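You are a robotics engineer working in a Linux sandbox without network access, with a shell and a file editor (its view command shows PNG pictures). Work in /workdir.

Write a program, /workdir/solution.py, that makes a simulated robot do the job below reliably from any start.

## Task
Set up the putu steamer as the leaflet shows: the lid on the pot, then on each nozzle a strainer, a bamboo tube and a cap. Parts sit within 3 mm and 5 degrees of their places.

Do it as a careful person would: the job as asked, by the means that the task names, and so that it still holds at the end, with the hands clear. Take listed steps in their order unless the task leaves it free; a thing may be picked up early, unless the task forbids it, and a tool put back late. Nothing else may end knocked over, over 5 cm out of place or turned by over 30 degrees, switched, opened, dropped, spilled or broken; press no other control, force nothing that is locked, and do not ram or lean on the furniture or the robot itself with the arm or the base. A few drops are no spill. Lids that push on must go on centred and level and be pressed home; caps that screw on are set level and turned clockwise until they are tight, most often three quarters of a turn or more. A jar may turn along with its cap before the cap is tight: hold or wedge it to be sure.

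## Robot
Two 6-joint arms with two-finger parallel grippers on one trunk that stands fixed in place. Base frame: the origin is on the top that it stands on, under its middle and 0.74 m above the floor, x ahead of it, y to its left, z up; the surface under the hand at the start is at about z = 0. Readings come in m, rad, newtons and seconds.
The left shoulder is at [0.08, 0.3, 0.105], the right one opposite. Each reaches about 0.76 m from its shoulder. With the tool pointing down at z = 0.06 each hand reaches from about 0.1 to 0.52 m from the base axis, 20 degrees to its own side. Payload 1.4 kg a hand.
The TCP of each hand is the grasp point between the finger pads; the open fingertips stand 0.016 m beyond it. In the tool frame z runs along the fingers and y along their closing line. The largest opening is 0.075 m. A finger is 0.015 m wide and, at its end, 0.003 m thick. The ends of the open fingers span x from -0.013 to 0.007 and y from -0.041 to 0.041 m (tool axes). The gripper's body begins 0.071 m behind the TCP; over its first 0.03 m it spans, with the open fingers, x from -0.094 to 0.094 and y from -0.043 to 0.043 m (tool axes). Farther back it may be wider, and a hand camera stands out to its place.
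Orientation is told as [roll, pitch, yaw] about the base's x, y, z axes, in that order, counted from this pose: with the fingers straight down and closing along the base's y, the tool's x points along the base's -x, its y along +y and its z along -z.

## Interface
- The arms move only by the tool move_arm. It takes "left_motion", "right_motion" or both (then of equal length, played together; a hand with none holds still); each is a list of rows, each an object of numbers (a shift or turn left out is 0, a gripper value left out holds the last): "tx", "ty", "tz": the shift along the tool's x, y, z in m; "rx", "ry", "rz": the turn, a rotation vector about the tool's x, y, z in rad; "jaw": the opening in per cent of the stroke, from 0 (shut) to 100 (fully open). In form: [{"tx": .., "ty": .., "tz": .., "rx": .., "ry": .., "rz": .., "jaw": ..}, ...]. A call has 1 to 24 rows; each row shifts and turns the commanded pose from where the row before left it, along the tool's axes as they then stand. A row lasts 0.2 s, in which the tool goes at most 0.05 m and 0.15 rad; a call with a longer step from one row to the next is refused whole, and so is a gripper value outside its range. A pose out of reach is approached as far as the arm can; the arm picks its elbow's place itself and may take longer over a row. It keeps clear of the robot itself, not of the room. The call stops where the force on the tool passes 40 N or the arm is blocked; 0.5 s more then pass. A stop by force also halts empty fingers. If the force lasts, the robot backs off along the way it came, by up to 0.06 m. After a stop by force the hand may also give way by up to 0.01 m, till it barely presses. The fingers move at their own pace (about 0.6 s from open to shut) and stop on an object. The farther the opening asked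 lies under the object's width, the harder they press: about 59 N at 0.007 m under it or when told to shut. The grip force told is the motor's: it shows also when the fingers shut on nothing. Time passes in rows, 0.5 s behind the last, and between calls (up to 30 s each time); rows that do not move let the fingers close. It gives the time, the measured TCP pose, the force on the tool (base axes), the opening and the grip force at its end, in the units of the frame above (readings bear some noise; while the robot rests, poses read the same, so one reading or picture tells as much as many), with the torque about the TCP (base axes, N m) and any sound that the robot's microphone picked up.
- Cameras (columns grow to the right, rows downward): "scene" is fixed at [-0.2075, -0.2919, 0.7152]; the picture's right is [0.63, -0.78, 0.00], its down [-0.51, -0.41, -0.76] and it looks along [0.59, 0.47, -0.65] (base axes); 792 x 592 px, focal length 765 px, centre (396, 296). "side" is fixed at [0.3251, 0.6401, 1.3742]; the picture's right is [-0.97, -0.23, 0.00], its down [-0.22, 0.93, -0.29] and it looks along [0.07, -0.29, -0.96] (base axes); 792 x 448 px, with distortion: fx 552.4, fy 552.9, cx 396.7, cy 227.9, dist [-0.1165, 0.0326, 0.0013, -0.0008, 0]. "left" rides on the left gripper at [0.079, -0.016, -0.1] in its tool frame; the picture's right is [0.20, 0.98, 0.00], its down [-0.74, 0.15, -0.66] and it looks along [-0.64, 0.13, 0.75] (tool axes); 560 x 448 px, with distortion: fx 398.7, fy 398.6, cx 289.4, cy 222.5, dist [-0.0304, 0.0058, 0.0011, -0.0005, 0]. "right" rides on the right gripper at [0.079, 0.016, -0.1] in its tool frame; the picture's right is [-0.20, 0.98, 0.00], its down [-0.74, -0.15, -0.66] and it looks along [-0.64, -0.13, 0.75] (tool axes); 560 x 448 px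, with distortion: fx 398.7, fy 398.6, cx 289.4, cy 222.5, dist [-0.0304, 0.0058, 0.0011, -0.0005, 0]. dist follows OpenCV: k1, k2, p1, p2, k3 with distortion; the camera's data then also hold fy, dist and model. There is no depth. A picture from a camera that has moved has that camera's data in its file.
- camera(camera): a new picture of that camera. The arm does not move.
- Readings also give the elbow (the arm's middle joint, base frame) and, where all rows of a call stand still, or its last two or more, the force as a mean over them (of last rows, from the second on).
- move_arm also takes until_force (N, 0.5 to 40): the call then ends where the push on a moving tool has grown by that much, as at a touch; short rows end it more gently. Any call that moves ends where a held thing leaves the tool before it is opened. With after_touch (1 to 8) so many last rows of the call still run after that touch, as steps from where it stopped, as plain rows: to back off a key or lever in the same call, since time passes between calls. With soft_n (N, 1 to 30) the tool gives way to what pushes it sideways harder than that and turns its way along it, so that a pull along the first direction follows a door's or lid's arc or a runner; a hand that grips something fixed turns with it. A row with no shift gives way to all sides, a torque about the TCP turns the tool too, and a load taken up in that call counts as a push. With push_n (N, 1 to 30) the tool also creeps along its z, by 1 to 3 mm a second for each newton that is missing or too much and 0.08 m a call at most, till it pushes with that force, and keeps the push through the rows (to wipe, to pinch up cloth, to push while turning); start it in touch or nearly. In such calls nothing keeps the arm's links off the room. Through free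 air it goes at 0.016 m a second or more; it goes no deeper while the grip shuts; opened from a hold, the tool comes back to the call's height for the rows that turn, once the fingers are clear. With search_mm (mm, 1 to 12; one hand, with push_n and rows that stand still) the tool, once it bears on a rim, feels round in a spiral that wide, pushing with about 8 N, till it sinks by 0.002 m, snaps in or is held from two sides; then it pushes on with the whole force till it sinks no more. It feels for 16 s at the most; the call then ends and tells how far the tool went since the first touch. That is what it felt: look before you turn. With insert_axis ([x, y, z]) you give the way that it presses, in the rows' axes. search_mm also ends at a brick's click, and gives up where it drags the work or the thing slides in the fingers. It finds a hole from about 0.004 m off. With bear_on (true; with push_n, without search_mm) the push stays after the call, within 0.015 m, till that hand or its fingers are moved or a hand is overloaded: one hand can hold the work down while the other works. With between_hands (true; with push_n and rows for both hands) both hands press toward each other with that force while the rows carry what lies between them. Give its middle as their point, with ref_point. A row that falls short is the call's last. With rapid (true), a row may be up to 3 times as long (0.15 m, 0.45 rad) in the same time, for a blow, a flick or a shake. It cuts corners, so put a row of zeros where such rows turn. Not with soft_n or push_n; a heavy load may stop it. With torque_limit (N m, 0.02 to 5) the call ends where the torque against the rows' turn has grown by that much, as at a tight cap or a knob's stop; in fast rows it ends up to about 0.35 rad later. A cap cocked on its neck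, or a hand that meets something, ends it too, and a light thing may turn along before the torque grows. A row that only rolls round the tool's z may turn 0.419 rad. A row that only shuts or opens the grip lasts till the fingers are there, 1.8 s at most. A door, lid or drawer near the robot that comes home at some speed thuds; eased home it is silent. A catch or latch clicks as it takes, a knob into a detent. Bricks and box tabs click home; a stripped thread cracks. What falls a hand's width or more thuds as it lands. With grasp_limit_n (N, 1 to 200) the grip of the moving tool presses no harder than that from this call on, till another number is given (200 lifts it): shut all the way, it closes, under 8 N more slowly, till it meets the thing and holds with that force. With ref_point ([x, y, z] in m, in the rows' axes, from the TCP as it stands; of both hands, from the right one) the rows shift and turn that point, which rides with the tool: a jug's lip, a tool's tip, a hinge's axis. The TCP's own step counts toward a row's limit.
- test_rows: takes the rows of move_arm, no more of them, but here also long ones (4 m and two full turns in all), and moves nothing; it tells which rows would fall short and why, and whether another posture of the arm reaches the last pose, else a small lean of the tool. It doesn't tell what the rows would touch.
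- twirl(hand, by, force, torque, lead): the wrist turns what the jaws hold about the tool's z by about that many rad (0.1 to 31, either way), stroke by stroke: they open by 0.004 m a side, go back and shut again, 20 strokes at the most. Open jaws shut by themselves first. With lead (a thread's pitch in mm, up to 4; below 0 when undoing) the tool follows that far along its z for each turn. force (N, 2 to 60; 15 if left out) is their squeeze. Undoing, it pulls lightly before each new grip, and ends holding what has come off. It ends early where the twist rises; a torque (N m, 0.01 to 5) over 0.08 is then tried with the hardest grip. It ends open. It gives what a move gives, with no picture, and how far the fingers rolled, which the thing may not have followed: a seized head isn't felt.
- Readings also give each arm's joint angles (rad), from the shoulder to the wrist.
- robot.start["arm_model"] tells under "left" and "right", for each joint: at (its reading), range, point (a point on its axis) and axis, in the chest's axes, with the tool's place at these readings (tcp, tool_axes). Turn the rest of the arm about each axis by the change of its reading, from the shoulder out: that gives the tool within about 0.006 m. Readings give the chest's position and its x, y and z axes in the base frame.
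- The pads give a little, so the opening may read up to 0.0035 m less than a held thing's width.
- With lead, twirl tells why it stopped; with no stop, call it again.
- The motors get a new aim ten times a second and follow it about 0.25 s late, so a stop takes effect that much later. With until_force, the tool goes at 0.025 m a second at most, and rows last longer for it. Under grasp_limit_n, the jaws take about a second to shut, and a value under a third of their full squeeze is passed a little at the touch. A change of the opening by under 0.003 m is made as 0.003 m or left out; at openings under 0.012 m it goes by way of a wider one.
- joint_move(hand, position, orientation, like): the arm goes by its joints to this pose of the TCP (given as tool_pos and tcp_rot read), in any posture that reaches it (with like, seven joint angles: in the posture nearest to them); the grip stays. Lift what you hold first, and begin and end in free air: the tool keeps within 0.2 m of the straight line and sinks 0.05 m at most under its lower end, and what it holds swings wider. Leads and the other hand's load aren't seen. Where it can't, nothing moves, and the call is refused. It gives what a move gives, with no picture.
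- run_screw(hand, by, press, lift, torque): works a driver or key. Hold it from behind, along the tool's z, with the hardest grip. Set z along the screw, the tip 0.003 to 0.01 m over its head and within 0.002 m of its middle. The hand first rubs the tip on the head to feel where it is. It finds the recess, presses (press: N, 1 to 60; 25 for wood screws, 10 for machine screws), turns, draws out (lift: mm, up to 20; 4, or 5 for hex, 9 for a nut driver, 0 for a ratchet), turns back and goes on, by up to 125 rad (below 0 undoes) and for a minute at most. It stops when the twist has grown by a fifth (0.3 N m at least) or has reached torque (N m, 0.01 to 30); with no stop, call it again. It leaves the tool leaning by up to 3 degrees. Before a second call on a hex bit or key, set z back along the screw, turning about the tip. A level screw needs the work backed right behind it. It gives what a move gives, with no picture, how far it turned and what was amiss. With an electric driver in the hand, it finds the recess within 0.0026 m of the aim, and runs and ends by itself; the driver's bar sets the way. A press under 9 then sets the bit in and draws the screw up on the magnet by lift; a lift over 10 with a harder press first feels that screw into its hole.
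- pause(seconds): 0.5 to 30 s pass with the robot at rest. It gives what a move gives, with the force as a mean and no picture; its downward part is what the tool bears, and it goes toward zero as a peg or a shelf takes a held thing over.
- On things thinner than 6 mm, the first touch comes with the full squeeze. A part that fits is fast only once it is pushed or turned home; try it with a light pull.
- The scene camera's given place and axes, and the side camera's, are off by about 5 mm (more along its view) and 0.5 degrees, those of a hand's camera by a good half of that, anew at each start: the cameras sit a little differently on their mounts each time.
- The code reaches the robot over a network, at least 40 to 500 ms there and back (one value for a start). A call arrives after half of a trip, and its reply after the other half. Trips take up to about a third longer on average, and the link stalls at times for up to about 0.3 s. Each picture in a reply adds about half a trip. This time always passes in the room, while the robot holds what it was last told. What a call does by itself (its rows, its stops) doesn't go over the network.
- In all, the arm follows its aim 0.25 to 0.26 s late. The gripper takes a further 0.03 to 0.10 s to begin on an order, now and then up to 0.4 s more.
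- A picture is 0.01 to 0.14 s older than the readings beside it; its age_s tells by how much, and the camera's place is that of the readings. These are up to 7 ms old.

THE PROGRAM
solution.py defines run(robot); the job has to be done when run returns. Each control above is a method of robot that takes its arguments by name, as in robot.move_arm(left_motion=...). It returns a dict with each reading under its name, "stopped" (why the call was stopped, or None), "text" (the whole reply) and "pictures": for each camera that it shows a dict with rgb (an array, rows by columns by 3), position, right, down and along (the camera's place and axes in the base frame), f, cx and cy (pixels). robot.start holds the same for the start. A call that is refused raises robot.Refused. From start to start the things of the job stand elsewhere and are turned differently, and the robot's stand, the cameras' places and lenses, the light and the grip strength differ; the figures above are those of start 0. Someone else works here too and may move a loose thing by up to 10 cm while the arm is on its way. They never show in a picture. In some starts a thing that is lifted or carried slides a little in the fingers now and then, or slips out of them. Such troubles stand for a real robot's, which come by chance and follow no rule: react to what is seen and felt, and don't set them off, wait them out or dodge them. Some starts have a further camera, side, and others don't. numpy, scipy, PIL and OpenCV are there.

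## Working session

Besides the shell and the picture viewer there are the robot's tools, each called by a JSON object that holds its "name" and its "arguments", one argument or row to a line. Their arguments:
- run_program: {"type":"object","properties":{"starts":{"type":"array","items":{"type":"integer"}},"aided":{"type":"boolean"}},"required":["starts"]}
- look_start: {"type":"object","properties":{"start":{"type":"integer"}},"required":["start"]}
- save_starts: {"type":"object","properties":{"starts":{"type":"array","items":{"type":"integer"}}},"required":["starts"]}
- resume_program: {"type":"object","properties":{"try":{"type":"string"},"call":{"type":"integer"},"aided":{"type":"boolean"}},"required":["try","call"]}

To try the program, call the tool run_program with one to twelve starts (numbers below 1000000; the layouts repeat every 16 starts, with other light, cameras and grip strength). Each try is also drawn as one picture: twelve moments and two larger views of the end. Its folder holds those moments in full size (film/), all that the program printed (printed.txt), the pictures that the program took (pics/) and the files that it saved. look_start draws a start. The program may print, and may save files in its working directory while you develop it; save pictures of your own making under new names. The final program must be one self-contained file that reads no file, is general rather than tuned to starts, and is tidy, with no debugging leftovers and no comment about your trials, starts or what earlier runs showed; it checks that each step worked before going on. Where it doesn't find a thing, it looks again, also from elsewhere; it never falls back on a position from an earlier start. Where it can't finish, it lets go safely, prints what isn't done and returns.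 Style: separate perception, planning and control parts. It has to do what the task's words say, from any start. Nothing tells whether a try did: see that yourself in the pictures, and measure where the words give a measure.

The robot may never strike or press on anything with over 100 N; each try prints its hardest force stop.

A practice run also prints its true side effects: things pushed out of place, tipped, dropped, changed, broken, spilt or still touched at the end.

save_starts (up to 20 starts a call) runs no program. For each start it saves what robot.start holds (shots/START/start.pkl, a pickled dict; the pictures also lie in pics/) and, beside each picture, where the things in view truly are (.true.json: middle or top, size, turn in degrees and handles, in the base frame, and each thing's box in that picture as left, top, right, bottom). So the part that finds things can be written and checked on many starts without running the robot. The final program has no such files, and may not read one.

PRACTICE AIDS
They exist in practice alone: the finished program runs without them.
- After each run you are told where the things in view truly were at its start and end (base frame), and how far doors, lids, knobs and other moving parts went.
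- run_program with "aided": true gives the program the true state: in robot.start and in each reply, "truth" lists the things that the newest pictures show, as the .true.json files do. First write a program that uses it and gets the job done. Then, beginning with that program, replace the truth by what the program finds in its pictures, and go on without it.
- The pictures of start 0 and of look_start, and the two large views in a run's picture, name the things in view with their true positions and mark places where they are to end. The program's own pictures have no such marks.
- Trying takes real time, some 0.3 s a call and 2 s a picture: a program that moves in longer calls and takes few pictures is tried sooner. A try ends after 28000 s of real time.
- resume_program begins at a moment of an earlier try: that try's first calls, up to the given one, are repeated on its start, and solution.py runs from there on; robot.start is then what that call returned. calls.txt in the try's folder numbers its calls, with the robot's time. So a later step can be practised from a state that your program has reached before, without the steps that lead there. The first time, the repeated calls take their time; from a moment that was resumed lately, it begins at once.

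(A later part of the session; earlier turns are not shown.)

```bash
cd /workdir/dev; cat src/h_plan.py src/i_hand.py
```

```text
# ======================================================================================================
# Planning
# ======================================================================================================

TABLE = "table"
TILTS = DEG * np.arange(-20, 56, 5)
HEADINGS = DEG * np.arange(-180, 180, 12)
ROOMY = 18 * MM
CRUISE = 0.095
WALL = Solid(np.array(list(itertools.product((-1.5, 1.5), (0.12, 1), (-1, 2)))))


def grip_pose(part, heading, tilt):
    """The tool's pose in a part's frame when it holds the part with the ends of its pads."""
    tilt = np.asarray(tilt, float)
    on_axis = -3 + 8 * np.clip(tilt / (45 * DEG), -1, 1)
    above_lowest = np.maximum((7 - on_axis) * np.sin(tilt), (-13 - on_axis) * np.sin(tilt))
    pad_end = MM * np.stack(np.broadcast_arrays(on_axis, 0, 16), axis=-1)
    return raised(pose(rotation=tool_rotation(heading, tilt)) @ pose(-pad_end), part.grip_height + MM * above_lowest)


def backed_off(tool, part):
    """The pose from which the open hand comes down on a part, and to which it leaves again."""
    way = [0, 0, 1] - tool[..., :3, 2]
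    return shifted(tool, way / np.maximum(way[..., 2:], 1) * (part.height - part.grip_height + 20 * MM))


def wide_opening(part):
    return min(part.grip_width + 24 * MM, FULL_OPENING)


def narrow_opening(part):
    return part.grip_width + 12 * MM


class Trouble(Exception):
    """A step can't be done, or didn't go as planned."""


class Seat:
    """Where a part is to go: a pose on the thing that carries it, or on the table.

    depth: how far the part sinks from where it could first touch; around: what else it comes close to.
    """

    def __init__(self, base, offset, depth=0.0, around=(), nozzle=None):
        self.base, self.offset, self.depth, self.nozzle = base, offset, depth, nozzle
        self.near = [base or TABLE, *around]

    def frame(self, state=None):
        return self.base.frame(state) @ self.offset if self.base else self.offset

    def miss(self, thing):
        """How far a thing is beside the seat and above it, and how much it leans."""
        local = inverse(self.frame()) @ thing.frame()
        return np.hypot(local[0, 3], local[1, 3]), local[2, 3], np.arccos(min(local[2, 2], 1))


class Planner:
    """Finds grips, viewpoints and ways for one arm that keep clear of all that is known."""

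    def __init__(self, world, arm):
        self.world, self.arm = world, arm
        self.chance = np.random.default_rng(0)

    def obstacles(self):
        """For each obstacle: its key, its shape, the pose of the room in its frame, and the margin to keep."""
        world = self.world
        found = [(thing, thing.part, inverse(thing.frame()), (3 if thing.confirmed else 20) * MM)
                 for thing in world.things if thing.carrier is not self.arm]
        found += [(arm, arm.beads(), np.eye(4), 25 * MM) for arm in world.arms.values() if arm is not self.arm]
        if world.leaflet is not None:
            found += [(shape, shape, inverse(world.leaflet), 12 * MM) for shape in (LEAFLET, WALL)]
        return found + [(None, Beads(STAND_BEADS), np.eye(4), 8 * MM)]

    def clearance(self, joints, opening, near=(), load=None, without=None):
        """The room to spare at each of many postures. The fingers may come close to the things in `near`, and
        a load (its part and its poses in the tool's frame) may touch them."""
        centres, radii = self.arm.outline(joints, opening)
        index = np.arange(len(radii))
        fingers, hand = index < 2 * len(FINGER_BEADS), index < 2 * len(FINGER_BEADS) + len(self.arm.model.hand_beads)
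        trunk = ~hand & (index < hand.sum() + 7)
        own = np.linalg.norm(centres[:, hand, None] - centres[:, None, trunk], axis=-1) - radii[trunk]
        least = (own.min(axis=-1) - radii[hand]).min(axis=-1) - 5 * MM
        carried = np.zeros(len(radii), bool)
        if load:
            spheres = load[0].beads()
            extra = carry(self.arm.tool(joints) @ load[1], spheres[:, :3])
            own = np.linalg.norm(extra[:, :, None] - centres[:, None, trunk], axis=-1) - radii[trunk]
            least = np.minimum(least, (own.min(axis=-1) - spheres[:, 3]).min(axis=-1) - 5 * MM)
            centres, radii = np.concatenate([centres, extra], axis=1), np.r_[radii, spheres[:, 3]]
            fingers, trunk = np.pad(fingers, (0, len(spheres))), np.pad(trunk, (0, len(spheres)))
            carried = np.pad(carried, (0, len(spheres)), constant_values=True)
        centres, radii, fingers, carried = centres[:, ~trunk], radii[~trunk], fingers[~trunk], carried[~trunk]
        gaps = [(TABLE, centres[..., 2] - radii, 2 * MM)]
        gaps += [(key, shape.distance(carry(frame, centres)) - radii, margin)
                 for key, shape, frame, margin in self.obstacles() if key is not without or key is None]
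        for key, gap, margin in gaps:
            spare = gap - margin
            if key in near:
                spare = np.where(carried | fingers & (gap > -0.5 * MM), np.inf, spare)
            least = np.minimum(least, spare.min(axis=-1))
        return least

    def worth(self, tools, opening, **options):
        """How good each of many rows of tool poses is for the arm: negative where it can't or mustn't take them."""
        joints = self.arm.solve(tools)
        leeway = self.arm.model.leeway(joints).min(axis=-1)
        scores = np.full(len(tools), -1.0)
        good = leeway > 0.03
        if good.any():
            if options.get("load"):
                part, grips = options["load"]
                options["load"] = part, np.repeat(np.broadcast_to(grips, (len(tools), 4, 4))[good], tools.shape[1], axis=0)
            room = self.clearance(joints[good].reshape(-1, 6), opening, **options).reshape(good.sum(), -1).min(axis=1)
            turned = np.abs(joints[good, 0, 4] - np.pi / 2) + 0.5 * np.abs(joints[good, 0, 5])
            scores[good] = np.where(room < 0, -1, 0.5 + np.sqrt(np.clip(room / ROOMY, 0, 1))
                                    + np.sqrt(np.minimum(leeway[good] / 0.35, 1)) - 0.15 * turned)
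        return scores

    def placings(self, thing, seat, grips, headings):
        """Tool poses that put a thing, held in these ways, on a seat, and their worth."""
        part = thing.part
        tools = seat.frame() @ standing([0, 0, 0], headings) @ grips
        down = np.stack([tools, raised(tools, seat.depth + 15 * MM)], axis=1)
        away = np.stack([tools, backed_off(tools, part)], axis=1)
        going = self.worth(down, part.grip_width, near=seat.near, load=(part, inverse(grips)), without=thing)
        return tools, np.minimum(going, self.worth(away, narrow_opening(part), near=seat.near, without=thing))

    def pickings(self, thing, grips):
        """The worth of taking a thing from where it is in these ways; the camera should keep it in sight."""
        tools = thing.frame() @ grips
        start = backed_off(tools, thing.part)
        way = np.stack([tools, blend(tools, start, 0.5), start, raised(tools, 25 * MM)], axis=1)
        near = [TABLE] + [other for other in self.world.things
                          if other.part.distance(carry(inverse(other.frame()), thing.position)) < 12 * MM]
        scores = self.worth(way, wide_opening(thing.part), near=near)
        top = carry(thing.frame(), [0, 0, thing.part.height])
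        for poses, gain in ((start, 0.6), (tools, 0.3)):
            lenses, blocked = (poses @ self.arm.lens())[:, :3, 3], np.zeros(len(grips), bool)
            for shape, frame in self.world.bodies(near):
                blocked |= shape.hides(carry(inverse(frame), lenses), carry(inverse(frame), top), 8 * MM)
            scores += gain * (~blocked & (scores > 0))
        return scores

    def grip(self, thing, seat):
        """The best way to hold a thing for both taking it and seating it: its worth and the tool's pose in the
        thing's frame."""
        headings, tilts = (values.ravel() for values in np.meshgrid(HEADINGS, TILTS))
        grips = grip_pose(thing.part, headings, tilts)
        taking = self.pickings(thing, grips).reshape(len(TILTS), -1)
        usable = np.repeat(taking.max(axis=1) > 0, len(HEADINGS))
        seating = np.full(len(grips), -1.0)
        if usable.any():
            seating[usable] = self.placings(thing, seat, grips[usable], 0.0)[1]
        seating = seating.reshape(len(TILTS), -1).max(axis=1)[:, None]
        scores = np.where((taking > 0) & (seating > 0), 1 + taking + seating - 0.8 * np.abs(TILTS[:, None]), -1).ravel()
        return scores.max(), grips[scores.argmax()]

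    def free_seats(self, thing, toward):
        """Free places on the table for a thing, the nearest to a point first. They lie among the places
        where things have stood, and so on the table top."""
        hull = ConvexHull(np.array(self.world.footprints)[:, :2], qhull_options="QJ").equations
        places = SEARCH_GRID[(SEARCH_GRID[:, :2] @ hull[:, :2].T + hull[:, 2]).max(axis=1) < 0]
        room = np.min([shape.distance(carry(inverse(frame), places)) for shape, frame in self.world.bodies([thing])]
                      + [Beads(STAND_BEADS).distance(places)], axis=0) - thing.part.radius
        order = np.argsort(np.linalg.norm(places - toward, axis=1) - 3 * np.minimum(room, 0.06))
        return [Seat(None, standing(places[index] * [1, 1, 0])) for index in order if room[index] > 15 * MM]

    def viewpoint(self, targets, weights):
        """The posture, well above the table, from which the hand's camera best sees some points, and how well
        it sees each of them."""
        arm, count = self.arm, 4000
        swing, out = self.chance.uniform(-1.5, 1.5, count), self.chance.uniform(0.15, 0.6, count)
        places = np.c_[out * np.cos(swing), out * np.sin(swing), self.chance.uniform(0.02, 0.22, count)]
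        joints = arm.solve(pose(arm.model.origin + places, tool_rotation(swing + self.chance.normal(0, 0.6, count),
                                                                         self.chance.uniform(-0.1, 0.8, count))))
        joints = joints[arm.model.leeway(joints) > 0.1]
        cameras = arm.tool(joints) @ arm.lens()
        seen = carry(inverse(cameras), targets)
        distance = np.linalg.norm(seen, axis=-1)
        slant = np.abs(seen[..., :2]) / np.maximum(seen[..., 2:], 1e-3) / [0.62, 0.48]
        steepness = (cameras[:, None, 2, 3] - targets[:, 2]) / distance
        quality = (np.clip(4 * (1 - slant.max(axis=-1)), 0, 1) * np.clip(4 * (steepness - 0.3), 0, 1)
                   * np.clip((0.6 - distance) / 0.3, 0, 1))
        effort = 1 - 0.04 * np.abs(joints - arm.joints).sum(axis=1)
        best = np.argsort(-quality @ weights * effort)[:400]
        best = best[(self.clearance(joints[best], arm.opening) > ROOMY)
                    & (self.headroom(joints[best], arm.opening) > CRUISE + 10 * MM)][:30]
        scores = []
        for index in best:
            covers = [(shape, arm.tool(joints[index])) for shape in arm.model.fingers(arm.opening) + [PALM]]
            for shape, frame in covers + self.world.bodies():
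                points, eye = carry(inverse(frame), targets), carry(inverse(frame), cameras[index, :3, 3])
                quality[index] *= ~shape.hides(points, eye, 5 * MM) | (shape.distance(points) < 6 * MM)
            scores.append(quality[index] @ weights * effort[index])
        if max(scores, default=0) <= 0:
            raise Trouble(f"the {arm.side} hand finds no place to look from")
        return joints[best[np.argmax(scores)]], quality[best[np.argmax(scores)]]

    def headroom(self, joints, opening, load=None):
        """How high the hand and its load are above the table at each of many postures."""
        centres, radii = self.arm.outline(joints, opening)
        least = (centres[..., 2] - radii)[:, :2 * len(FINGER_BEADS) + len(self.arm.model.hand_beads)].min(axis=1)
        return np.minimum(least, (self.arm.tool(joints) @ load[1])[:, 2, 3]) if load else least

    def route(self, goal, opening):
        """Postures from the present one to a goal between which the joints can move evenly, or None."""
        held = self.world.held(self.arm)
        load = held and (held.part, held.local())
        start = self.arm.joints
        ends = np.array([start, goal])
        rooms, heights = self.clearance(ends, opening, load=load), self.headroom(ends, opening, load)
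        tips = self.arm.tool(ends)[:, :3, 3]

        def spare(postures, climb):
            joints = np.vstack([np.linspace(a, b, 3 + int(np.abs(b - a).max() / 0.04))
                                for a, b in zip(postures, postures[1:])])
            away = self.arm.tool(joints)[:, None, :3, 3] - tips
            floor = heights - 5 * MM + climb * np.maximum(np.linalg.norm(away[..., :2], axis=-1) - 0.04, 0)
            if (self.headroom(joints, opening, load) < np.minimum(floor.min(axis=1), CRUISE)).any():
                return -1
            wanted = np.minimum(rooms, ROOMY) - 3 * MM + 0.2 * np.linalg.norm(away, axis=-1)
            return (self.clearance(joints, opening, load=load) - np.minimum(wanted.min(axis=1), ROOMY)).min()

        if spare([start, goal], 1.0) >= 0:
            return [start, goal]
        detours = self.detours(start, goal, opening, load)
        for climb in (1.0, 0.0):
            for postures in detours:
                if spare(postures, climb) >= 0:
                    return postures
        return None

    def detours(self, start, goal, opening, load):
        """Ways round by one or two postures in free air, the shortest first."""
        def aside(posture, count):
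            tool = self.arm.tool(posture)
            shifts = self.chance.normal(size=(count, 3)) * 0.03 + self.chance.uniform(0.02, 0.2, (count, 1)) * [0, 0, 1]
            turns = self.chance.uniform(0, 0.6, (count, 1)) * -tool[:3, 1] * self.chance.integers(2, size=(count, 1))
            joints = self.arm.solve(pose(tool[:3, 3] + shifts, turn(turns) @ tool[:3, :3]))
            joints = np.vstack([joints, posture + self.chance.normal(size=(count, 6)) * 0.3])
            joints = joints[self.arm.model.leeway(joints) > 0.05]
            joints = joints[self.arm.tool(joints)[:, 2, 2] < -0.15] if len(joints) else joints
            return joints[self.clearance(joints, opening, load=load) > 1.5 * ROOMY] if len(joints) else joints

        def length(postures):
            return sum(np.linalg.norm((b - a) * [1.5, 1.5, 1.2, 0.7, 0.6, 0.4]) for a, b in zip(postures, postures[1:]))

        leaving, midway, coming = aside(start, 60), aside((start + goal) / 2, 60), aside(goal, 60)
        ways = [[start, via, goal] for via in np.vstack([leaving[::4], midway[::2], coming[::4]])]
        if len(leaving) and len(coming):
            ways += [[start, self.chance.choice(leaving), self.chance.choice(coming), goal] for _ in range(100)]
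        return sorted(ways, key=length)


# ======================================================================================================
# Control
# ======================================================================================================

class Hand:
    """Moves one arm and its gripper. The joints are soft, so the arm is told to go beyond where it is to be."""

    COMPLIANCE = np.array([0.013, 0.013, 0.013, 0.09, 0.09, 0.09])
    ROW_SHIFT, ROW_TURN, ROWS = 0.045, 0.135, 21

    def __init__(self, robot, world, arm):
        self.robot, self.arm, self.planner = robot, arm, Planner(world, arm)
        self.told = None
        self.trim = np.zeros(6)

    def call(self, control, **arguments):
        """Makes a call that moves this arm. Returns why it stopped early, if it did."""
        arm = self.arm
        try:
            reply = getattr(self.robot, control)(**arguments)
        except self.robot.Refused as refusal:
            raise Trouble(f"the {arm.side} arm refused a move: {refusal}") from refusal
        arm.note(read_pose(reply, arm.side))
        arm.opening = reply[arm.side + "_finger_gap"]
        if reply["stopped"]:
            self.told = None
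        return reply["stopped"]

    def order(self, joints):
        """What to tell the joints so that they come to these readings."""
        model = self.arm.model
        return joints + self.trim + self.COMPLIANCE * (model.torques(joints, 0) - model.torques(joints, self.arm.load))

    def anchor(self):
        """Tells the arm its pose outright, so that later rows start from a known command."""
        self.trim = np.zeros(6)
        model = self.arm.model
        told = np.clip(self.order(self.arm.joints), model.LOW + 0.01, model.HIGH - 0.01)
        tool = model.tool(told)
        angles = Rotation.from_matrix(tool[:3, :3] @ TOOL_DOWN).as_euler("xyz")
        self.call("joint_move", hand=self.arm.side, position=tool[:3, 3].tolist(), orientation=angles.tolist(),
                  like=np.insert(told, 2, 0).tolist())
        self.told = told

    def play(self, postures, pace=1.0, opening=None, **options):
        """Moves evenly through some postures, starting and ending gently. Returns why it stopped early, if it did."""
        model = self.arm.model
        if np.isnan(postures).any() or model.leeway(np.array(postures)[-1]) < -0.05:
            raise Trouble(f"a pose is out of the {self.arm.side} arm's reach")
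        known = self.told is not None
        corners = np.vstack([self.told if known else self.order(self.arm.joints), self.order(np.array(postures))])
        path = np.vstack([np.linspace(a, b, 12, endpoint=False) for a, b in zip(corners, corners[1:])] + [corners[-1]])
        tools = model.tool(path)
        sizes = np.linalg.norm(step_between(tools[:-1], tools[1:]).reshape(-1, 2, 3), axis=-1)
        length = np.r_[0, np.cumsum((sizes / [self.ROW_TURN, self.ROW_SHIFT]).max(axis=1) + 1e-9)]
        calls = int(length[-1] / pace * np.pi / 2 / (self.ROWS - 2)) + 1
        count = int(length[-1] / pace * np.pi / 2 / calls) + 2
        for call in range(calls):
            marks = (call + (1 - np.cos(np.linspace(0, np.pi, count + 1))) / 2) / calls * length[-1]
            told = np.array([np.interp(marks, length, angles) for angles in path.T]).T
            tools = model.tool(told)
            rows = [dict(zip(("rx", "ry", "rz", "tx", "ty", "tz"), step.tolist()))
                    for step in step_between(tools[:-1], tools[1:])]
            if opening is not None:
                rows[0]["jaw"] = 100 * opening / FULL_OPENING
            self.told = told[-1] if known else None
            stopped = self.call("move_arm", **{self.arm.side + "_motion": rows + [{}] * 2}, **options)
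            if stopped:
                return stopped
        return None

    def move(self, postures, pace=1.0, **options):
        stopped = self.play(postures, pace, **options)
        if stopped:
            raise Trouble(stopped)

    def travel(self, goal, opening=None):
        """Goes to a posture by a clear way."""
        if np.isnan(goal).any():
            raise Trouble(f"a pose is out of the {self.arm.side} arm's reach")
        if self.told is None:
            self.anchor()
        postures = self.planner.route(goal, max(self.arm.opening, opening or 0))
        if postures is None:
            raise Trouble(f"the {self.arm.side} arm finds no clear way")
        self.trim = np.zeros(6)
        self.move(postures[1:], 0.6 if self.arm.load > 0.2 else 0.9, opening=opening)

    def straight(self, tool):
        """Postures along the straight way to a pose of the tool."""
        return self.arm.solve(blend(self.arm.tool(), tool, [0.25, 0.5, 0.75, 1]))

    def settle(self, tool, tolerance=0.8 * MM):
        """Goes to a pose that is close by, and makes up for what the joints' friction leaves."""
        goal = self.arm.solve(tool)
        self.move(self.straight(tool), 0.3)
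        for _ in range(4):
            miss = tool[:3, 3] - self.arm.tool()[:3, 3]
            if np.linalg.norm(miss * [1, 1, 0.6]) < tolerance:
                break
            self.trim = self.trim + 0.7 * np.clip(goal - self.arm.joints, -0.03, 0.03)
            self.move([goal], 0.3)

    def wiggle(self, tool, reach):
        """Circles level about a pose, outwards and back, so that a part on a rim finds its way in."""
        shares = np.linspace(0, 1, 25)[1:]
        radii = reach * np.minimum(1, 4 * np.minimum(shares, 1 - shares))
        offsets = radii[:, None] * carry(standing([0, 0, 0], 4 * np.pi * shares), [1, 0, 0])
        self.move(self.arm.solve(shifted(tool, offsets)), 0.12)

    def set_opening(self, opening, **options):
        rows = [{"jaw": 100 * opening / FULL_OPENING}]
        self.call("move_arm", **{self.arm.side + "_motion": rows}, **options)
```

```bash
cd /workdir/dev; cat src/a_head.py src/b_parts.py src/c_arm.py
```

```text
"""Sets up a putu steamer: the lid on the pot, then a strainer, a tube and a cap on each nozzle.

Parts of this file: geometry, models of the parts and the arm, perception, planning, control, the job.
Lengths are in metres, angles in radians; a pose is a 4 x 4 matrix.
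"""
import contextlib
import itertools

import cv2
import numpy as np
from scipy.spatial import ConvexHull
from scipy.spatial.distance import cdist
from scipy.spatial.transform import Rotation

MM = 0.001
DEG = np.pi / 180


# ======================================================================================================
# Geometry
# ======================================================================================================

def skew(v):
    """Cross-product matrices of one or many vectors."""
    v = np.asarray(v, float)
    m = np.zeros(v.shape + (3,))
    m[..., 2, 1], m[..., 0, 2], m[..., 1, 0] = v[..., 0], v[..., 1], v[..., 2]
    return m - np.swapaxes(m, -1, -2)


def turn(vector):
    """Rotation matrices of one or many rotation vectors."""
    k = skew(vector)
    angle = np.linalg.norm(vector, axis=-1)[..., None, None] + 1e-12
    return np.eye(3) + np.sin(angle) / angle * k + (1 - np.cos(angle)) / angle ** 2 * (k @ k)


def turn_about(axis, angle):
    """Rotation matrices about a coordinate axis (0, 1 or 2) for one or many angles."""
    return turn(np.asarray(angle, float)[..., None] * np.eye(3)[axis])


def pose(position=(0, 0, 0), rotation=np.eye(3)):
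    position, rotation = np.asarray(position, float), np.asarray(rotation, float)
    result = np.zeros(np.broadcast_shapes(position.shape[:-1], rotation.shape[:-2]) + (4, 4))
    result[..., :3, :3], result[..., :3, 3], result[..., 3, 3] = rotation, position, 1
    return result


def inverse(frame):
    return np.linalg.inv(frame)


def carry(frame, points):
    """Points given in one or many frames, in the frames' parent."""
    origin = frame[..., :3, 3] if np.ndim(points) == 1 else frame[..., None, :3, 3]
    return np.asarray(points, float) @ np.swapaxes(frame[..., :3, :3], -1, -2) + origin


def nudge(step):
    """The poses of one or many steps [turn, shift]."""
    return pose(step[..., 3:], turn(step[..., :3]))


def step_between(first, second):
    """The step [turn, shift] that leads from one pose to another, in the axes of the first."""
    change = inverse(first) @ second
    return np.concatenate([Rotation.from_matrix(change[..., :3, :3]).as_rotvec(), change[..., :3, 3]], axis=-1)


def blend(first, second, shares):
    """Poses at these shares of the straight way from one pose to another."""
    return first @ nudge(np.asarray(shares, float)[..., None] * step_between(first, second))


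def shifted(frame, offset):
    """A pose moved along its parent's axes."""
    return pose(offset) @ frame


def raised(frame, height):
    return shifted(frame, np.asarray(height, float)[..., None] * [0, 0, 1])


def standing(position, yaw=0.0):
    return pose(position, turn_about(2, yaw))


def yaw_of(frame):
    return np.arctan2(frame[1, 0] - frame[0, 1], frame[0, 0] + frame[1, 1])


def unit(vector):
    return vector / (np.linalg.norm(vector, axis=-1, keepdims=True) + 1e-12)


def angle_between(first, second):
    return np.arccos(np.clip(unit(first) @ unit(second), -1, 1))


def aligning(first, second):
    """The shortest rotation that takes one direction to another."""
    return turn(unit(np.cross(first, second)) * angle_between(first, second))


def wrapped(angle, period=2 * np.pi):
    return (angle + period / 2) % period - period / 2


def circle(radius, count, start=0.0):
    angles = start + np.arange(count) * 2 * np.pi / count
    return np.c_[radius * np.cos(angles), radius * np.sin(angles), np.zeros(count)]


def flat_distance(first, second):
    return float(np.hypot(first[0] - second[0], first[1] - second[1]))


# ======================================================================================================
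# Models of the parts
# ======================================================================================================

class Solid:
    """The convex hull of some corners."""

    def __init__(self, corners):
        self.planes = np.unique(ConvexHull(corners).equations.round(7), axis=0)

    def distance(self, points):
        """A lower bound of the points' distances; negative inside."""
        return (points @ self.planes[:, :3].T + self.planes[:, 3]).max(axis=-1)

    def hides(self, points, eye, margin=0.0):
        """Which points lie behind the solid, grown by a margin, for an eye at this place."""
        outside = points @ self.planes[:, :3].T + self.planes[:, 3] - margin
        rate = (eye - points) @ self.planes[:, :3].T
        crossing = -outside / np.where(np.abs(rate) < 1e-12, 1e-12, rate)
        return np.where(rate < 0, crossing, 0).max(axis=1, initial=0) < np.where(rate < 0, 1, crossing).min(axis=1)


class Beads:
    """Spheres, as rows of x, y, z and radius."""

    def __init__(self, spheres):
        self.centres, self.radii = spheres[:, :3], spheres[:, 3]

    def distance(self, points):
        return (cdist(points.reshape(-1, 3), self.centres) - self.radii).min(axis=1).reshape(points.shape[:-1])

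    def hides(self, points, eye, margin=0.0):
        ray, centres = points - eye, self.centres - eye
        length = np.linalg.norm(ray, axis=1, keepdims=True)
        along = ray / length @ centres.T
        nearest = np.clip(along, 0, length)
        return ((centres ** 2).sum(axis=1) + nearest * (nearest - 2 * along) < (self.radii + margin) ** 2).any(axis=1)


class Wire:
    """Straight edges, each given by its two ends in mm."""

    spots, period = np.zeros((0, 3)), 2 * np.pi

    def __init__(self, edges):
        self.edges = MM * np.array(edges, float)
        self.middle = self.edges.mean(axis=(0, 1))

    def outline(self, eye, spacing):
        points, tangents = [], []
        for first, last in self.edges:
            count = int(np.clip(np.linalg.norm(last - first) / spacing, 2, 40))
            points.append(first + (np.arange(count)[:, None] + 0.5) / count * (last - first))
            tangents.append(np.tile(unit(last - first), (count, 1)))
        return np.vstack(points), np.vstack(tangents)


class Part:
    """A kind of part, made of round bodies with upright axes; its origin is the middle of its foot.

    All measures are given in mm.
    bodies: (x, y, profile) with the profile's (radius, height) from the bottom up;
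    rings: (x, y, radius, height) of the circles that show as edges;
    patch: the lower and upper height of the widest stretch that shows the part's colour;
    grip: the width where it is held, and how far above the foot the fingers end;
    spots: the middles of small dark holes;
    period: the turn after which the part looks the same, if there is a least one.
    """

    def __init__(self, name, count, colour, bodies, rings, patch, grip=(0, 0), mass=0.0, spots=(), period=None,
                 support=0.45):
        self.name, self.count, self.colour, self.mass, self.period = name, count, colour, mass, period
        self.support = support
        self.cones = MM * np.array([(x, y, *low, *high) for x, y, profile in bodies
                                    for low, high in zip(profile, profile[1:]) if high[1] > low[1]], float)
        self.rings = MM * np.array(rings, float)
        self.patch = MM * np.array(patch, float)
        self.grip_width, self.grip_height = MM * np.array(grip, float)
        self.spots = MM * np.array(spots, float).reshape(-1, 3)
        self.radius = self.cones[:, [2, 4]].max()
        self.height = self.cones[:, 5].max()
        self.middle = np.array([0, 0, self.height / 2])

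    def outline(self, eye, spacing):
        """Points and tangents of the edges that an eye at this place (in the part's frame) sees."""
        points, tangents = [], []
        for x, y, radius, height in self.rings:
            around = circle(1.0, 2 * int(np.clip(np.pi * radius / spacing, 5, 70)))
            points.append([x, y, height] + radius * around)
            tangents.append(around @ skew([0, 0, -1]))
        for x, y, low_radius, low, high_radius, high in self.cones:
            slope = (high_radius - low_radius) / (high - low)
            reach = (low_radius + slope * (eye[2] - low)) / max(np.hypot(eye[0] - x, eye[1] - y), 1e-6)
            count = min(int((high - low) / spacing), 20)
            if abs(reach) >= 1 or count == 0:
                continue
            for side in (1, -1):
                out = circle(1.0, 1, np.arctan2(eye[1] - y, eye[0] - x) + side * np.arccos(reach))[0]
                along = slope * out + [0, 0, 1]
                rise = (np.arange(count) + 0.5) / count * (high - low)
                points.append([x, y, low] + low_radius * out + rise[:, None] * along)
                tangents.append(np.tile(unit(along), (count, 1)))
        points, tangents = np.vstack(points), np.vstack(tangents)
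        seen = ~self.hides(points, eye, -0.2 * MM)
        return points[seen], tangents[seen]

    def hides(self, points, eye, margin=0.0):
        """Which points lie behind the part, grown by a margin, for an eye at this place."""
        x, y, low_radius, low, high_radius, high = self.cones.T
        ray = eye - points
        rise = np.where(np.abs(ray[:, 2:]) < 1e-9, 1e-9, ray[:, 2:])
        ends = (low - max(margin, 0) - points[:, 2:]) / rise, (high + margin - points[:, 2:]) / rise
        first, last = np.clip(np.minimum(*ends), 0, 1), np.clip(np.maximum(*ends), 0, 1)
        slope = (high_radius - low_radius) / (high - low)
        radius, growth = low_radius + margin + slope * (points[:, 2:] - low), slope * rise
        dx, dy = points[:, :1] - x, points[:, 1:2] - y
        a = ray[:, :1] ** 2 + ray[:, 1:2] ** 2 - growth ** 2
        b = dx * ray[:, :1] + dy * ray[:, 1:2] - radius * growth
        c = dx ** 2 + dy ** 2 - radius ** 2
        nearest = np.clip(-b / np.maximum(a, 1e-12), first, last)
        inside = np.minimum.reduce([(a * s + 2 * b) * s + c for s in (first, nearest, last)]) < 0
        return (inside & (last > first)).any(axis=1)

    def distance(self, points):
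        """A lower bound of the points' distances; negative inside."""
        x, y, low_radius, low, high_radius, high = self.cones.T
        slope = (high_radius - low_radius) / (high - low)
        out, height = np.hypot(points[..., :1] - x, points[..., 1:2] - y), points[..., 2:]
        beside = np.maximum(out - np.maximum(low_radius, high_radius), 0)
        beyond = np.maximum(low - height, height - high)
        flank = (out - low_radius - slope * (height - low)) / np.hypot(1, slope)
        return np.maximum(flank, np.where(beyond > 0, np.hypot(beside, beyond), beyond)).min(axis=-1)

    def beads(self):
        """Spheres that cover the part where it may meet something."""
        size = min(self.radius, self.height) / 2
        levels = np.linspace(size, self.height - size, int(self.height / size) - 1)
        ring = circle(self.radius - size, int(2.5 * self.radius / size) + 3)
        return np.array([(x, y, level, 1.15 * size) for x, y, _ in ring for level in levels])


NOZZLES = circle(62.0, 3)[:, :2]
POT = Part("pot", 1, "grey", bodies=[(0, 0, [(100, 0), (100, 75)])], rings=[(0, 0, 100, 75), (0, 0, 98, 75)],
           patch=(75, 75), support=0.55)
LID = Part("lid", 1, "grey",
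           bodies=[(0, 0, [(97, 0), (97, 8), (104, 8), (104, 11)]),
                   (0, 0, [(7.9, 11), (11.9, 19.5), (11.9, 34), (9, 37)])]
           + [(x, y, [(17.4, 11), (17.4, 21), (15.4, 23), (4.9, 23), (4.9, 29), (3, 31.2)]) for x, y in NOZZLES],
           rings=[(0, 0, 104, 11), (0, 0, 104, 8), (0, 0, 7.9, 11), (0, 0, 9, 37)]
           + [(x, y, *ring) for x, y in NOZZLES for ring in ((17.4, 21), (15.4, 23), (2.3, 31.25))],
           patch=(10, 11), grip=(24, 15), mass=0.45, period=120 * DEG)
STRAINER = Part("strainer", 3, "brass", bodies=[(0, 0, [(16, 0), (16, 11.5), (14.5, 13)])],
                rings=[(0, 0, 16, 0), (0, 0, 16, 11.5)], patch=(8, 13), grip=(32, 2.5), mass=0.06,
                spots=np.vstack([circle(0, 1), circle(5.5, 6), circle(11, 12)]) + [0, 0, 13.1])
TUBE = Part("tube", 3, "bamboo", bodies=[(0, 0, [(23, 0), (23, 80)])],
            rings=[(0, 0, 23, 0), (0, 0, 23.2, 39), (0, 0, 23.2, 41), (0, 0, 23, 80), (0, 0, 19.3, 80)],
            patch=(0, 80), grip=(46, 46), mass=0.04)
CAP = Part("cap", 3, "wood",
           bodies=[(0, 0, [(17.5, 0), (17.5, 8), (23.5, 8), (23.5, 12), (7, 16.5), (8, 20), (8, 28), (6, 30)])],
           rings=[(0, 0, 23.5, 8), (0, 0, 23.5, 12), (0, 0, 8, 28), (0, 0, 6, 30)],
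           patch=(8, 12), grip=(16, 18.5), mass=0.02)
PARTS = (LID, POT, TUBE, CAP, STRAINER)

LEAFLET_FACE = np.array([(-210, -96, 3), (210, -96, 3), (210, 51, 263), (-210, 51, 263)])
LEAFLET_EDGES = Wire(np.stack([LEAFLET_FACE, np.roll(LEAFLET_FACE, 1, axis=0)], axis=1))
LEAFLET = Solid(MM * np.vstack([LEAFLET_FACE, [(-210, 97, 0), (210, 97, 0)]]))


# ======================================================================================================
# Model of the arms
# ======================================================================================================

FULL_OPENING = 0.075
TOOL_DOWN = np.diag([-1.0, 1.0, -1.0])


def tool_rotation(heading, tilt):
    """The tool leaning from straight down towards a heading, with its closing line level."""
    return turn_about(2, heading) @ turn_about(1, -np.asarray(tilt, float)) @ TOOL_DOWN


def beads(first, last, count):
    """Spheres (x, y, z, radius) in a row from one to another, given in mm."""
    return MM * np.linspace(first, last, count)


FINGER_BEADS = np.vstack([  # x, outwards from the pad, z, radius
    beads((5.5, 1.5, 14.5, 1.5), (-11.5, 1.5, 14.5, 1.5), 3),
    beads((5, 2.5, 6, 2.5), (-14, 2.5, 6, 2.5), 3),
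    beads((4, 3.5, -4, 3.5), (-17, 3.5, -4, 3.5), 3),
    beads((2, 5, -15, 5), (-22, 5, -15, 5), 3),
    beads((0, 8, -27, 7.5), (-32, 8, -27, 7.5), 3),
    beads((-2, 11, -40, 10), (-50, 11, -40, 10), 4),
    beads((-5, 14, -55, 13), (-73, 14, -55, 13), 4)])
FINGER_CORNERS = MM * np.array([(7, 0, 16), (7, 3, 16), (-11, 0, 16), (-11, 3, 16), (7, 2, -60), (7, 23, -50),
                                (7, 24, -62), (-66, 2, -60), (-66, 24, -60)])
FINGER_EDGES = np.array([  # the outline of the open left hand's fingers for its own camera, in mm
    [(8.9, -39.5, 8.3), (9.8, -43.0, -14.8)], [(10.0, -44.6, -19.8), (11.4, -55.5, -48.8)],
    [(-12.1, -36.7, 4.6), (-48.4, -38.3, -46.6)], [(8.8, -36.8, 11.1), (8.8, -38.8, 11.1)],
    [(5.7, -36.3, 11.2), (-7.3, -36.8, 10.8)], [(5.9, 41.7, 8.9), (6.5, 45.2, -14.1)],
    [(6.6, 47.7, -19.1), (7.1, 59.0, -48.0)], [(-14.9, 37.6, 5.2), (-44.0, 37.5, -35.8)],
    [(5.8, 39.1, 15.9), (5.7, 41.1, 16.0)]])
PALM = Solid(MM * np.array(list(itertools.product((-94, 10), (-60, 60), (-66, -90)))))
MOTOR_BEADS = np.vstack([beads((x, -32, -77, 18), (x, 32, -77, 18), 3) for x in (-8, -44, -79)]
                        + [beads((-44, 0, -110, 36), (-44, 0, -166, 36), 3)])
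STAND_BEADS = np.vstack([beads((0, 0, 15, 55), (0, 0, 60, 50), 2), beads((-10, 0, 100, 30), (-153, 5, 540, 30), 13),
                         beads((-155, 5, 590, 35), (-158, 5, 680, 45), 3),
                         beads((-112, -20, 655, 62), (-112, 60, 655, 62), 2)]
                        + [beads((x, y - 85, -12, 24), (x, y + 85, -12, 24), 7) for x in (45, 75) for y in (300, -300)])


class ArmModel:
    """Kinematics and outline of one arm. Joint angles are the six that move, from the shoulder on."""

    LOW = np.array([-2.583, -1.536, 0.035, -1.536, 0.035, -2.059])
    HIGH = np.array([3.019, 2.059, 3.054, 1.536, 3.107, 2.059])
    STRAIGHT = np.array([0, 0, 0, 0, np.pi / 2, 0])
    UPPER_ARM, FOREARM, ELBOW_BEND = 0.264, np.hypot(0.06, 0.245), np.arctan2(0.06, 0.245)
    PIVOTS = np.array([(0, 0, 0), (0.02, 0, 0), (0.02, 0, 0.264), (-0.04, 0, 0.509), (-0.04, 0, 0.583),
                       (-0.04, 0, 0.583)])
    WRIST_TO_TOOL = np.array([0.044, 0, 0.1663])
    MASSES = (0, 1.3, 0.9, 0.45, 0.35, 0.55)
    CENTRES = ((0, 0, 0), (0.02, 0, 0.13), (-0.03, 0, 0.385), (-0.04, 0, 0.56), (-0.04, 0, 0.59), (-0.035, 0, 0.66))

    def __init__(self, side):
        self.side, self.sign = side, 1 if side == "left" else -1
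        self.origin = np.array([0.06, 0.3 * self.sign, 0.105])
        self.axes = np.array([(0, 0, -self.sign), (0, 1, 0), (0, 1, 0), (0, 1, 0), (-self.sign, 0, 0),
                              (0, 0, -self.sign)], float)
        camera = (87, -16 * self.sign, -110)
        self.hand_beads = np.vstack([MOTOR_BEADS, beads((0, -5 * self.sign, -110, 7), (*camera, 7), 5)[:-1],
                                     beads((*camera, 14), (*camera, 14), 1)])
        self.link_beads = [beads((0, 0, -85, 42), (15, 0, 0, 45), 3),
                           beads((20, 0, 55, 36), (20, 0, 210, 36), 4),
                           np.vstack([beads((20, 0, 264, 50), (-35, 0, 310, 46), 2),
                                      beads((-40, 0, 365, 33), (-40, 0, 465, 33), 3)]),
                           beads((-40, 0, 509, 42), (-100, 0, 580, 42), 3)]

    def links(self, joints):
        """How each of the six links has moved from where it is in the straight, upright arm."""
        turns = turn((np.asarray(joints) - self.STRAIGHT)[..., None] * self.axes)
        moves = pose(self.PIVOTS - np.einsum("...jab,jb->...ja", turns, self.PIVOTS), turns)
        frames = [pose(self.origin)]
        for joint in range(6):
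            frames.append(frames[-1] @ moves[..., joint, :, :])
        return frames[1:]

    def tool(self, joints):
        return self.links(joints)[5] @ pose(self.PIVOTS[5] + self.WRIST_TO_TOOL)

    def solve(self, tool):
        """Joint angles for one or many tool poses, with the elbow up; NaN where out of reach."""
        wrist = carry(tool, -self.WRIST_TO_TOOL) - self.origin
        swing = np.arctan2(wrist[..., 1], wrist[..., 0])
        local = turn_about(2, -swing) @ tool[..., :3, :3]
        yaw = np.arcsin(np.clip(local[..., 1, 2], -1, 1))
        pitch = np.arctan2(local[..., 0, 2], local[..., 2, 2]) % (2 * np.pi)
        out = np.hypot(wrist[..., 0], wrist[..., 1]) - 0.02 - 0.074 * np.sin(pitch)
        up = wrist[..., 2] - 0.074 * np.cos(pitch)
        cosine = (out ** 2 + up ** 2 - self.UPPER_ARM ** 2 - self.FOREARM ** 2) / (2 * self.UPPER_ARM * self.FOREARM)
        bend = np.arccos(np.where(np.abs(cosine) <= 1, cosine, np.nan))
        shoulder = np.arctan2(out, up) - np.arctan2(self.FOREARM * np.sin(bend),
                                                    self.UPPER_ARM + self.FOREARM * np.cos(bend))
        elbow = bend + self.ELBOW_BEND
        rest = turn_about(0, yaw) @ turn_about(1, -pitch) @ local
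        return np.stack([-self.sign * swing, shoulder, elbow, pitch - shoulder - elbow, np.pi / 2 + self.sign * yaw,
                         -self.sign * np.arctan2(rest[..., 1, 0], rest[..., 0, 0])], axis=-1)

    def leeway(self, joints):
        """How far the joints are from their stops and from postures in which the arm steers badly."""
        low = np.maximum(self.LOW, [-2.3, -0.9, self.ELBOW_BEND + 0.1, -9, 0.4, -9])
        high = np.minimum(self.HIGH, [2.3, 9, 2.95, 9, np.pi - 0.4, 9])
        wrist = carry(self.links(joints)[4], self.PIVOTS[4]) - self.origin
        swing = -self.sign * joints[..., 0]
        out = wrist[..., 0] * np.cos(swing) + wrist[..., 1] * np.sin(swing)
        return np.nan_to_num(np.minimum(np.minimum(joints - low, high - joints).min(axis=-1), 5 * (out - 0.08)), nan=-1)

    def torques(self, joints, load):
        """The joints' torques from the arm's weight and a mass at the tool."""
        frames = self.links(joints)
        mass, moment, torques = load, load * carry(frames[5], self.PIVOTS[5] + self.WRIST_TO_TOOL), []
        for joint in range(5, -1, -1):
            frame = frames[joint]
            mass, moment = mass + self.MASSES[joint], moment + self.MASSES[joint] * carry(frame, self.CENTRES[joint])
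            twist = np.cross(moment - mass * carry(frame, self.PIVOTS[joint]), [0, 0, -9.81])
            torques.insert(0, (twist * (frame[..., :3, :3] @ self.axes[joint])).sum(axis=-1))
        return np.stack(torques, axis=-1)

    def finger_beads(self, opening):
        return np.vstack([(FINGER_BEADS + [0, opening / 2, 0, 0]) * [1, side, 1, 1] for side in (1, -1)])

    def fingers(self, opening):
        return [Solid((FINGER_CORNERS + [0, opening / 2, 0]) * [1, side, 1]) for side in (1, -1)]

    def outline(self, joints, opening):
        """Spheres that cover the fingers, the rest of the hand and the links: centres and radii."""
        frames = self.links(joints)
        groups = [(self.tool(joints), np.vstack([self.finger_beads(opening), self.hand_beads]))]
        groups += list(zip(frames, self.link_beads))
        return (np.concatenate([carry(frame, spheres[:, :3]) for frame, spheres in groups], axis=-2),
                np.concatenate([spheres[:, 3] for _, spheres in groups]))
```

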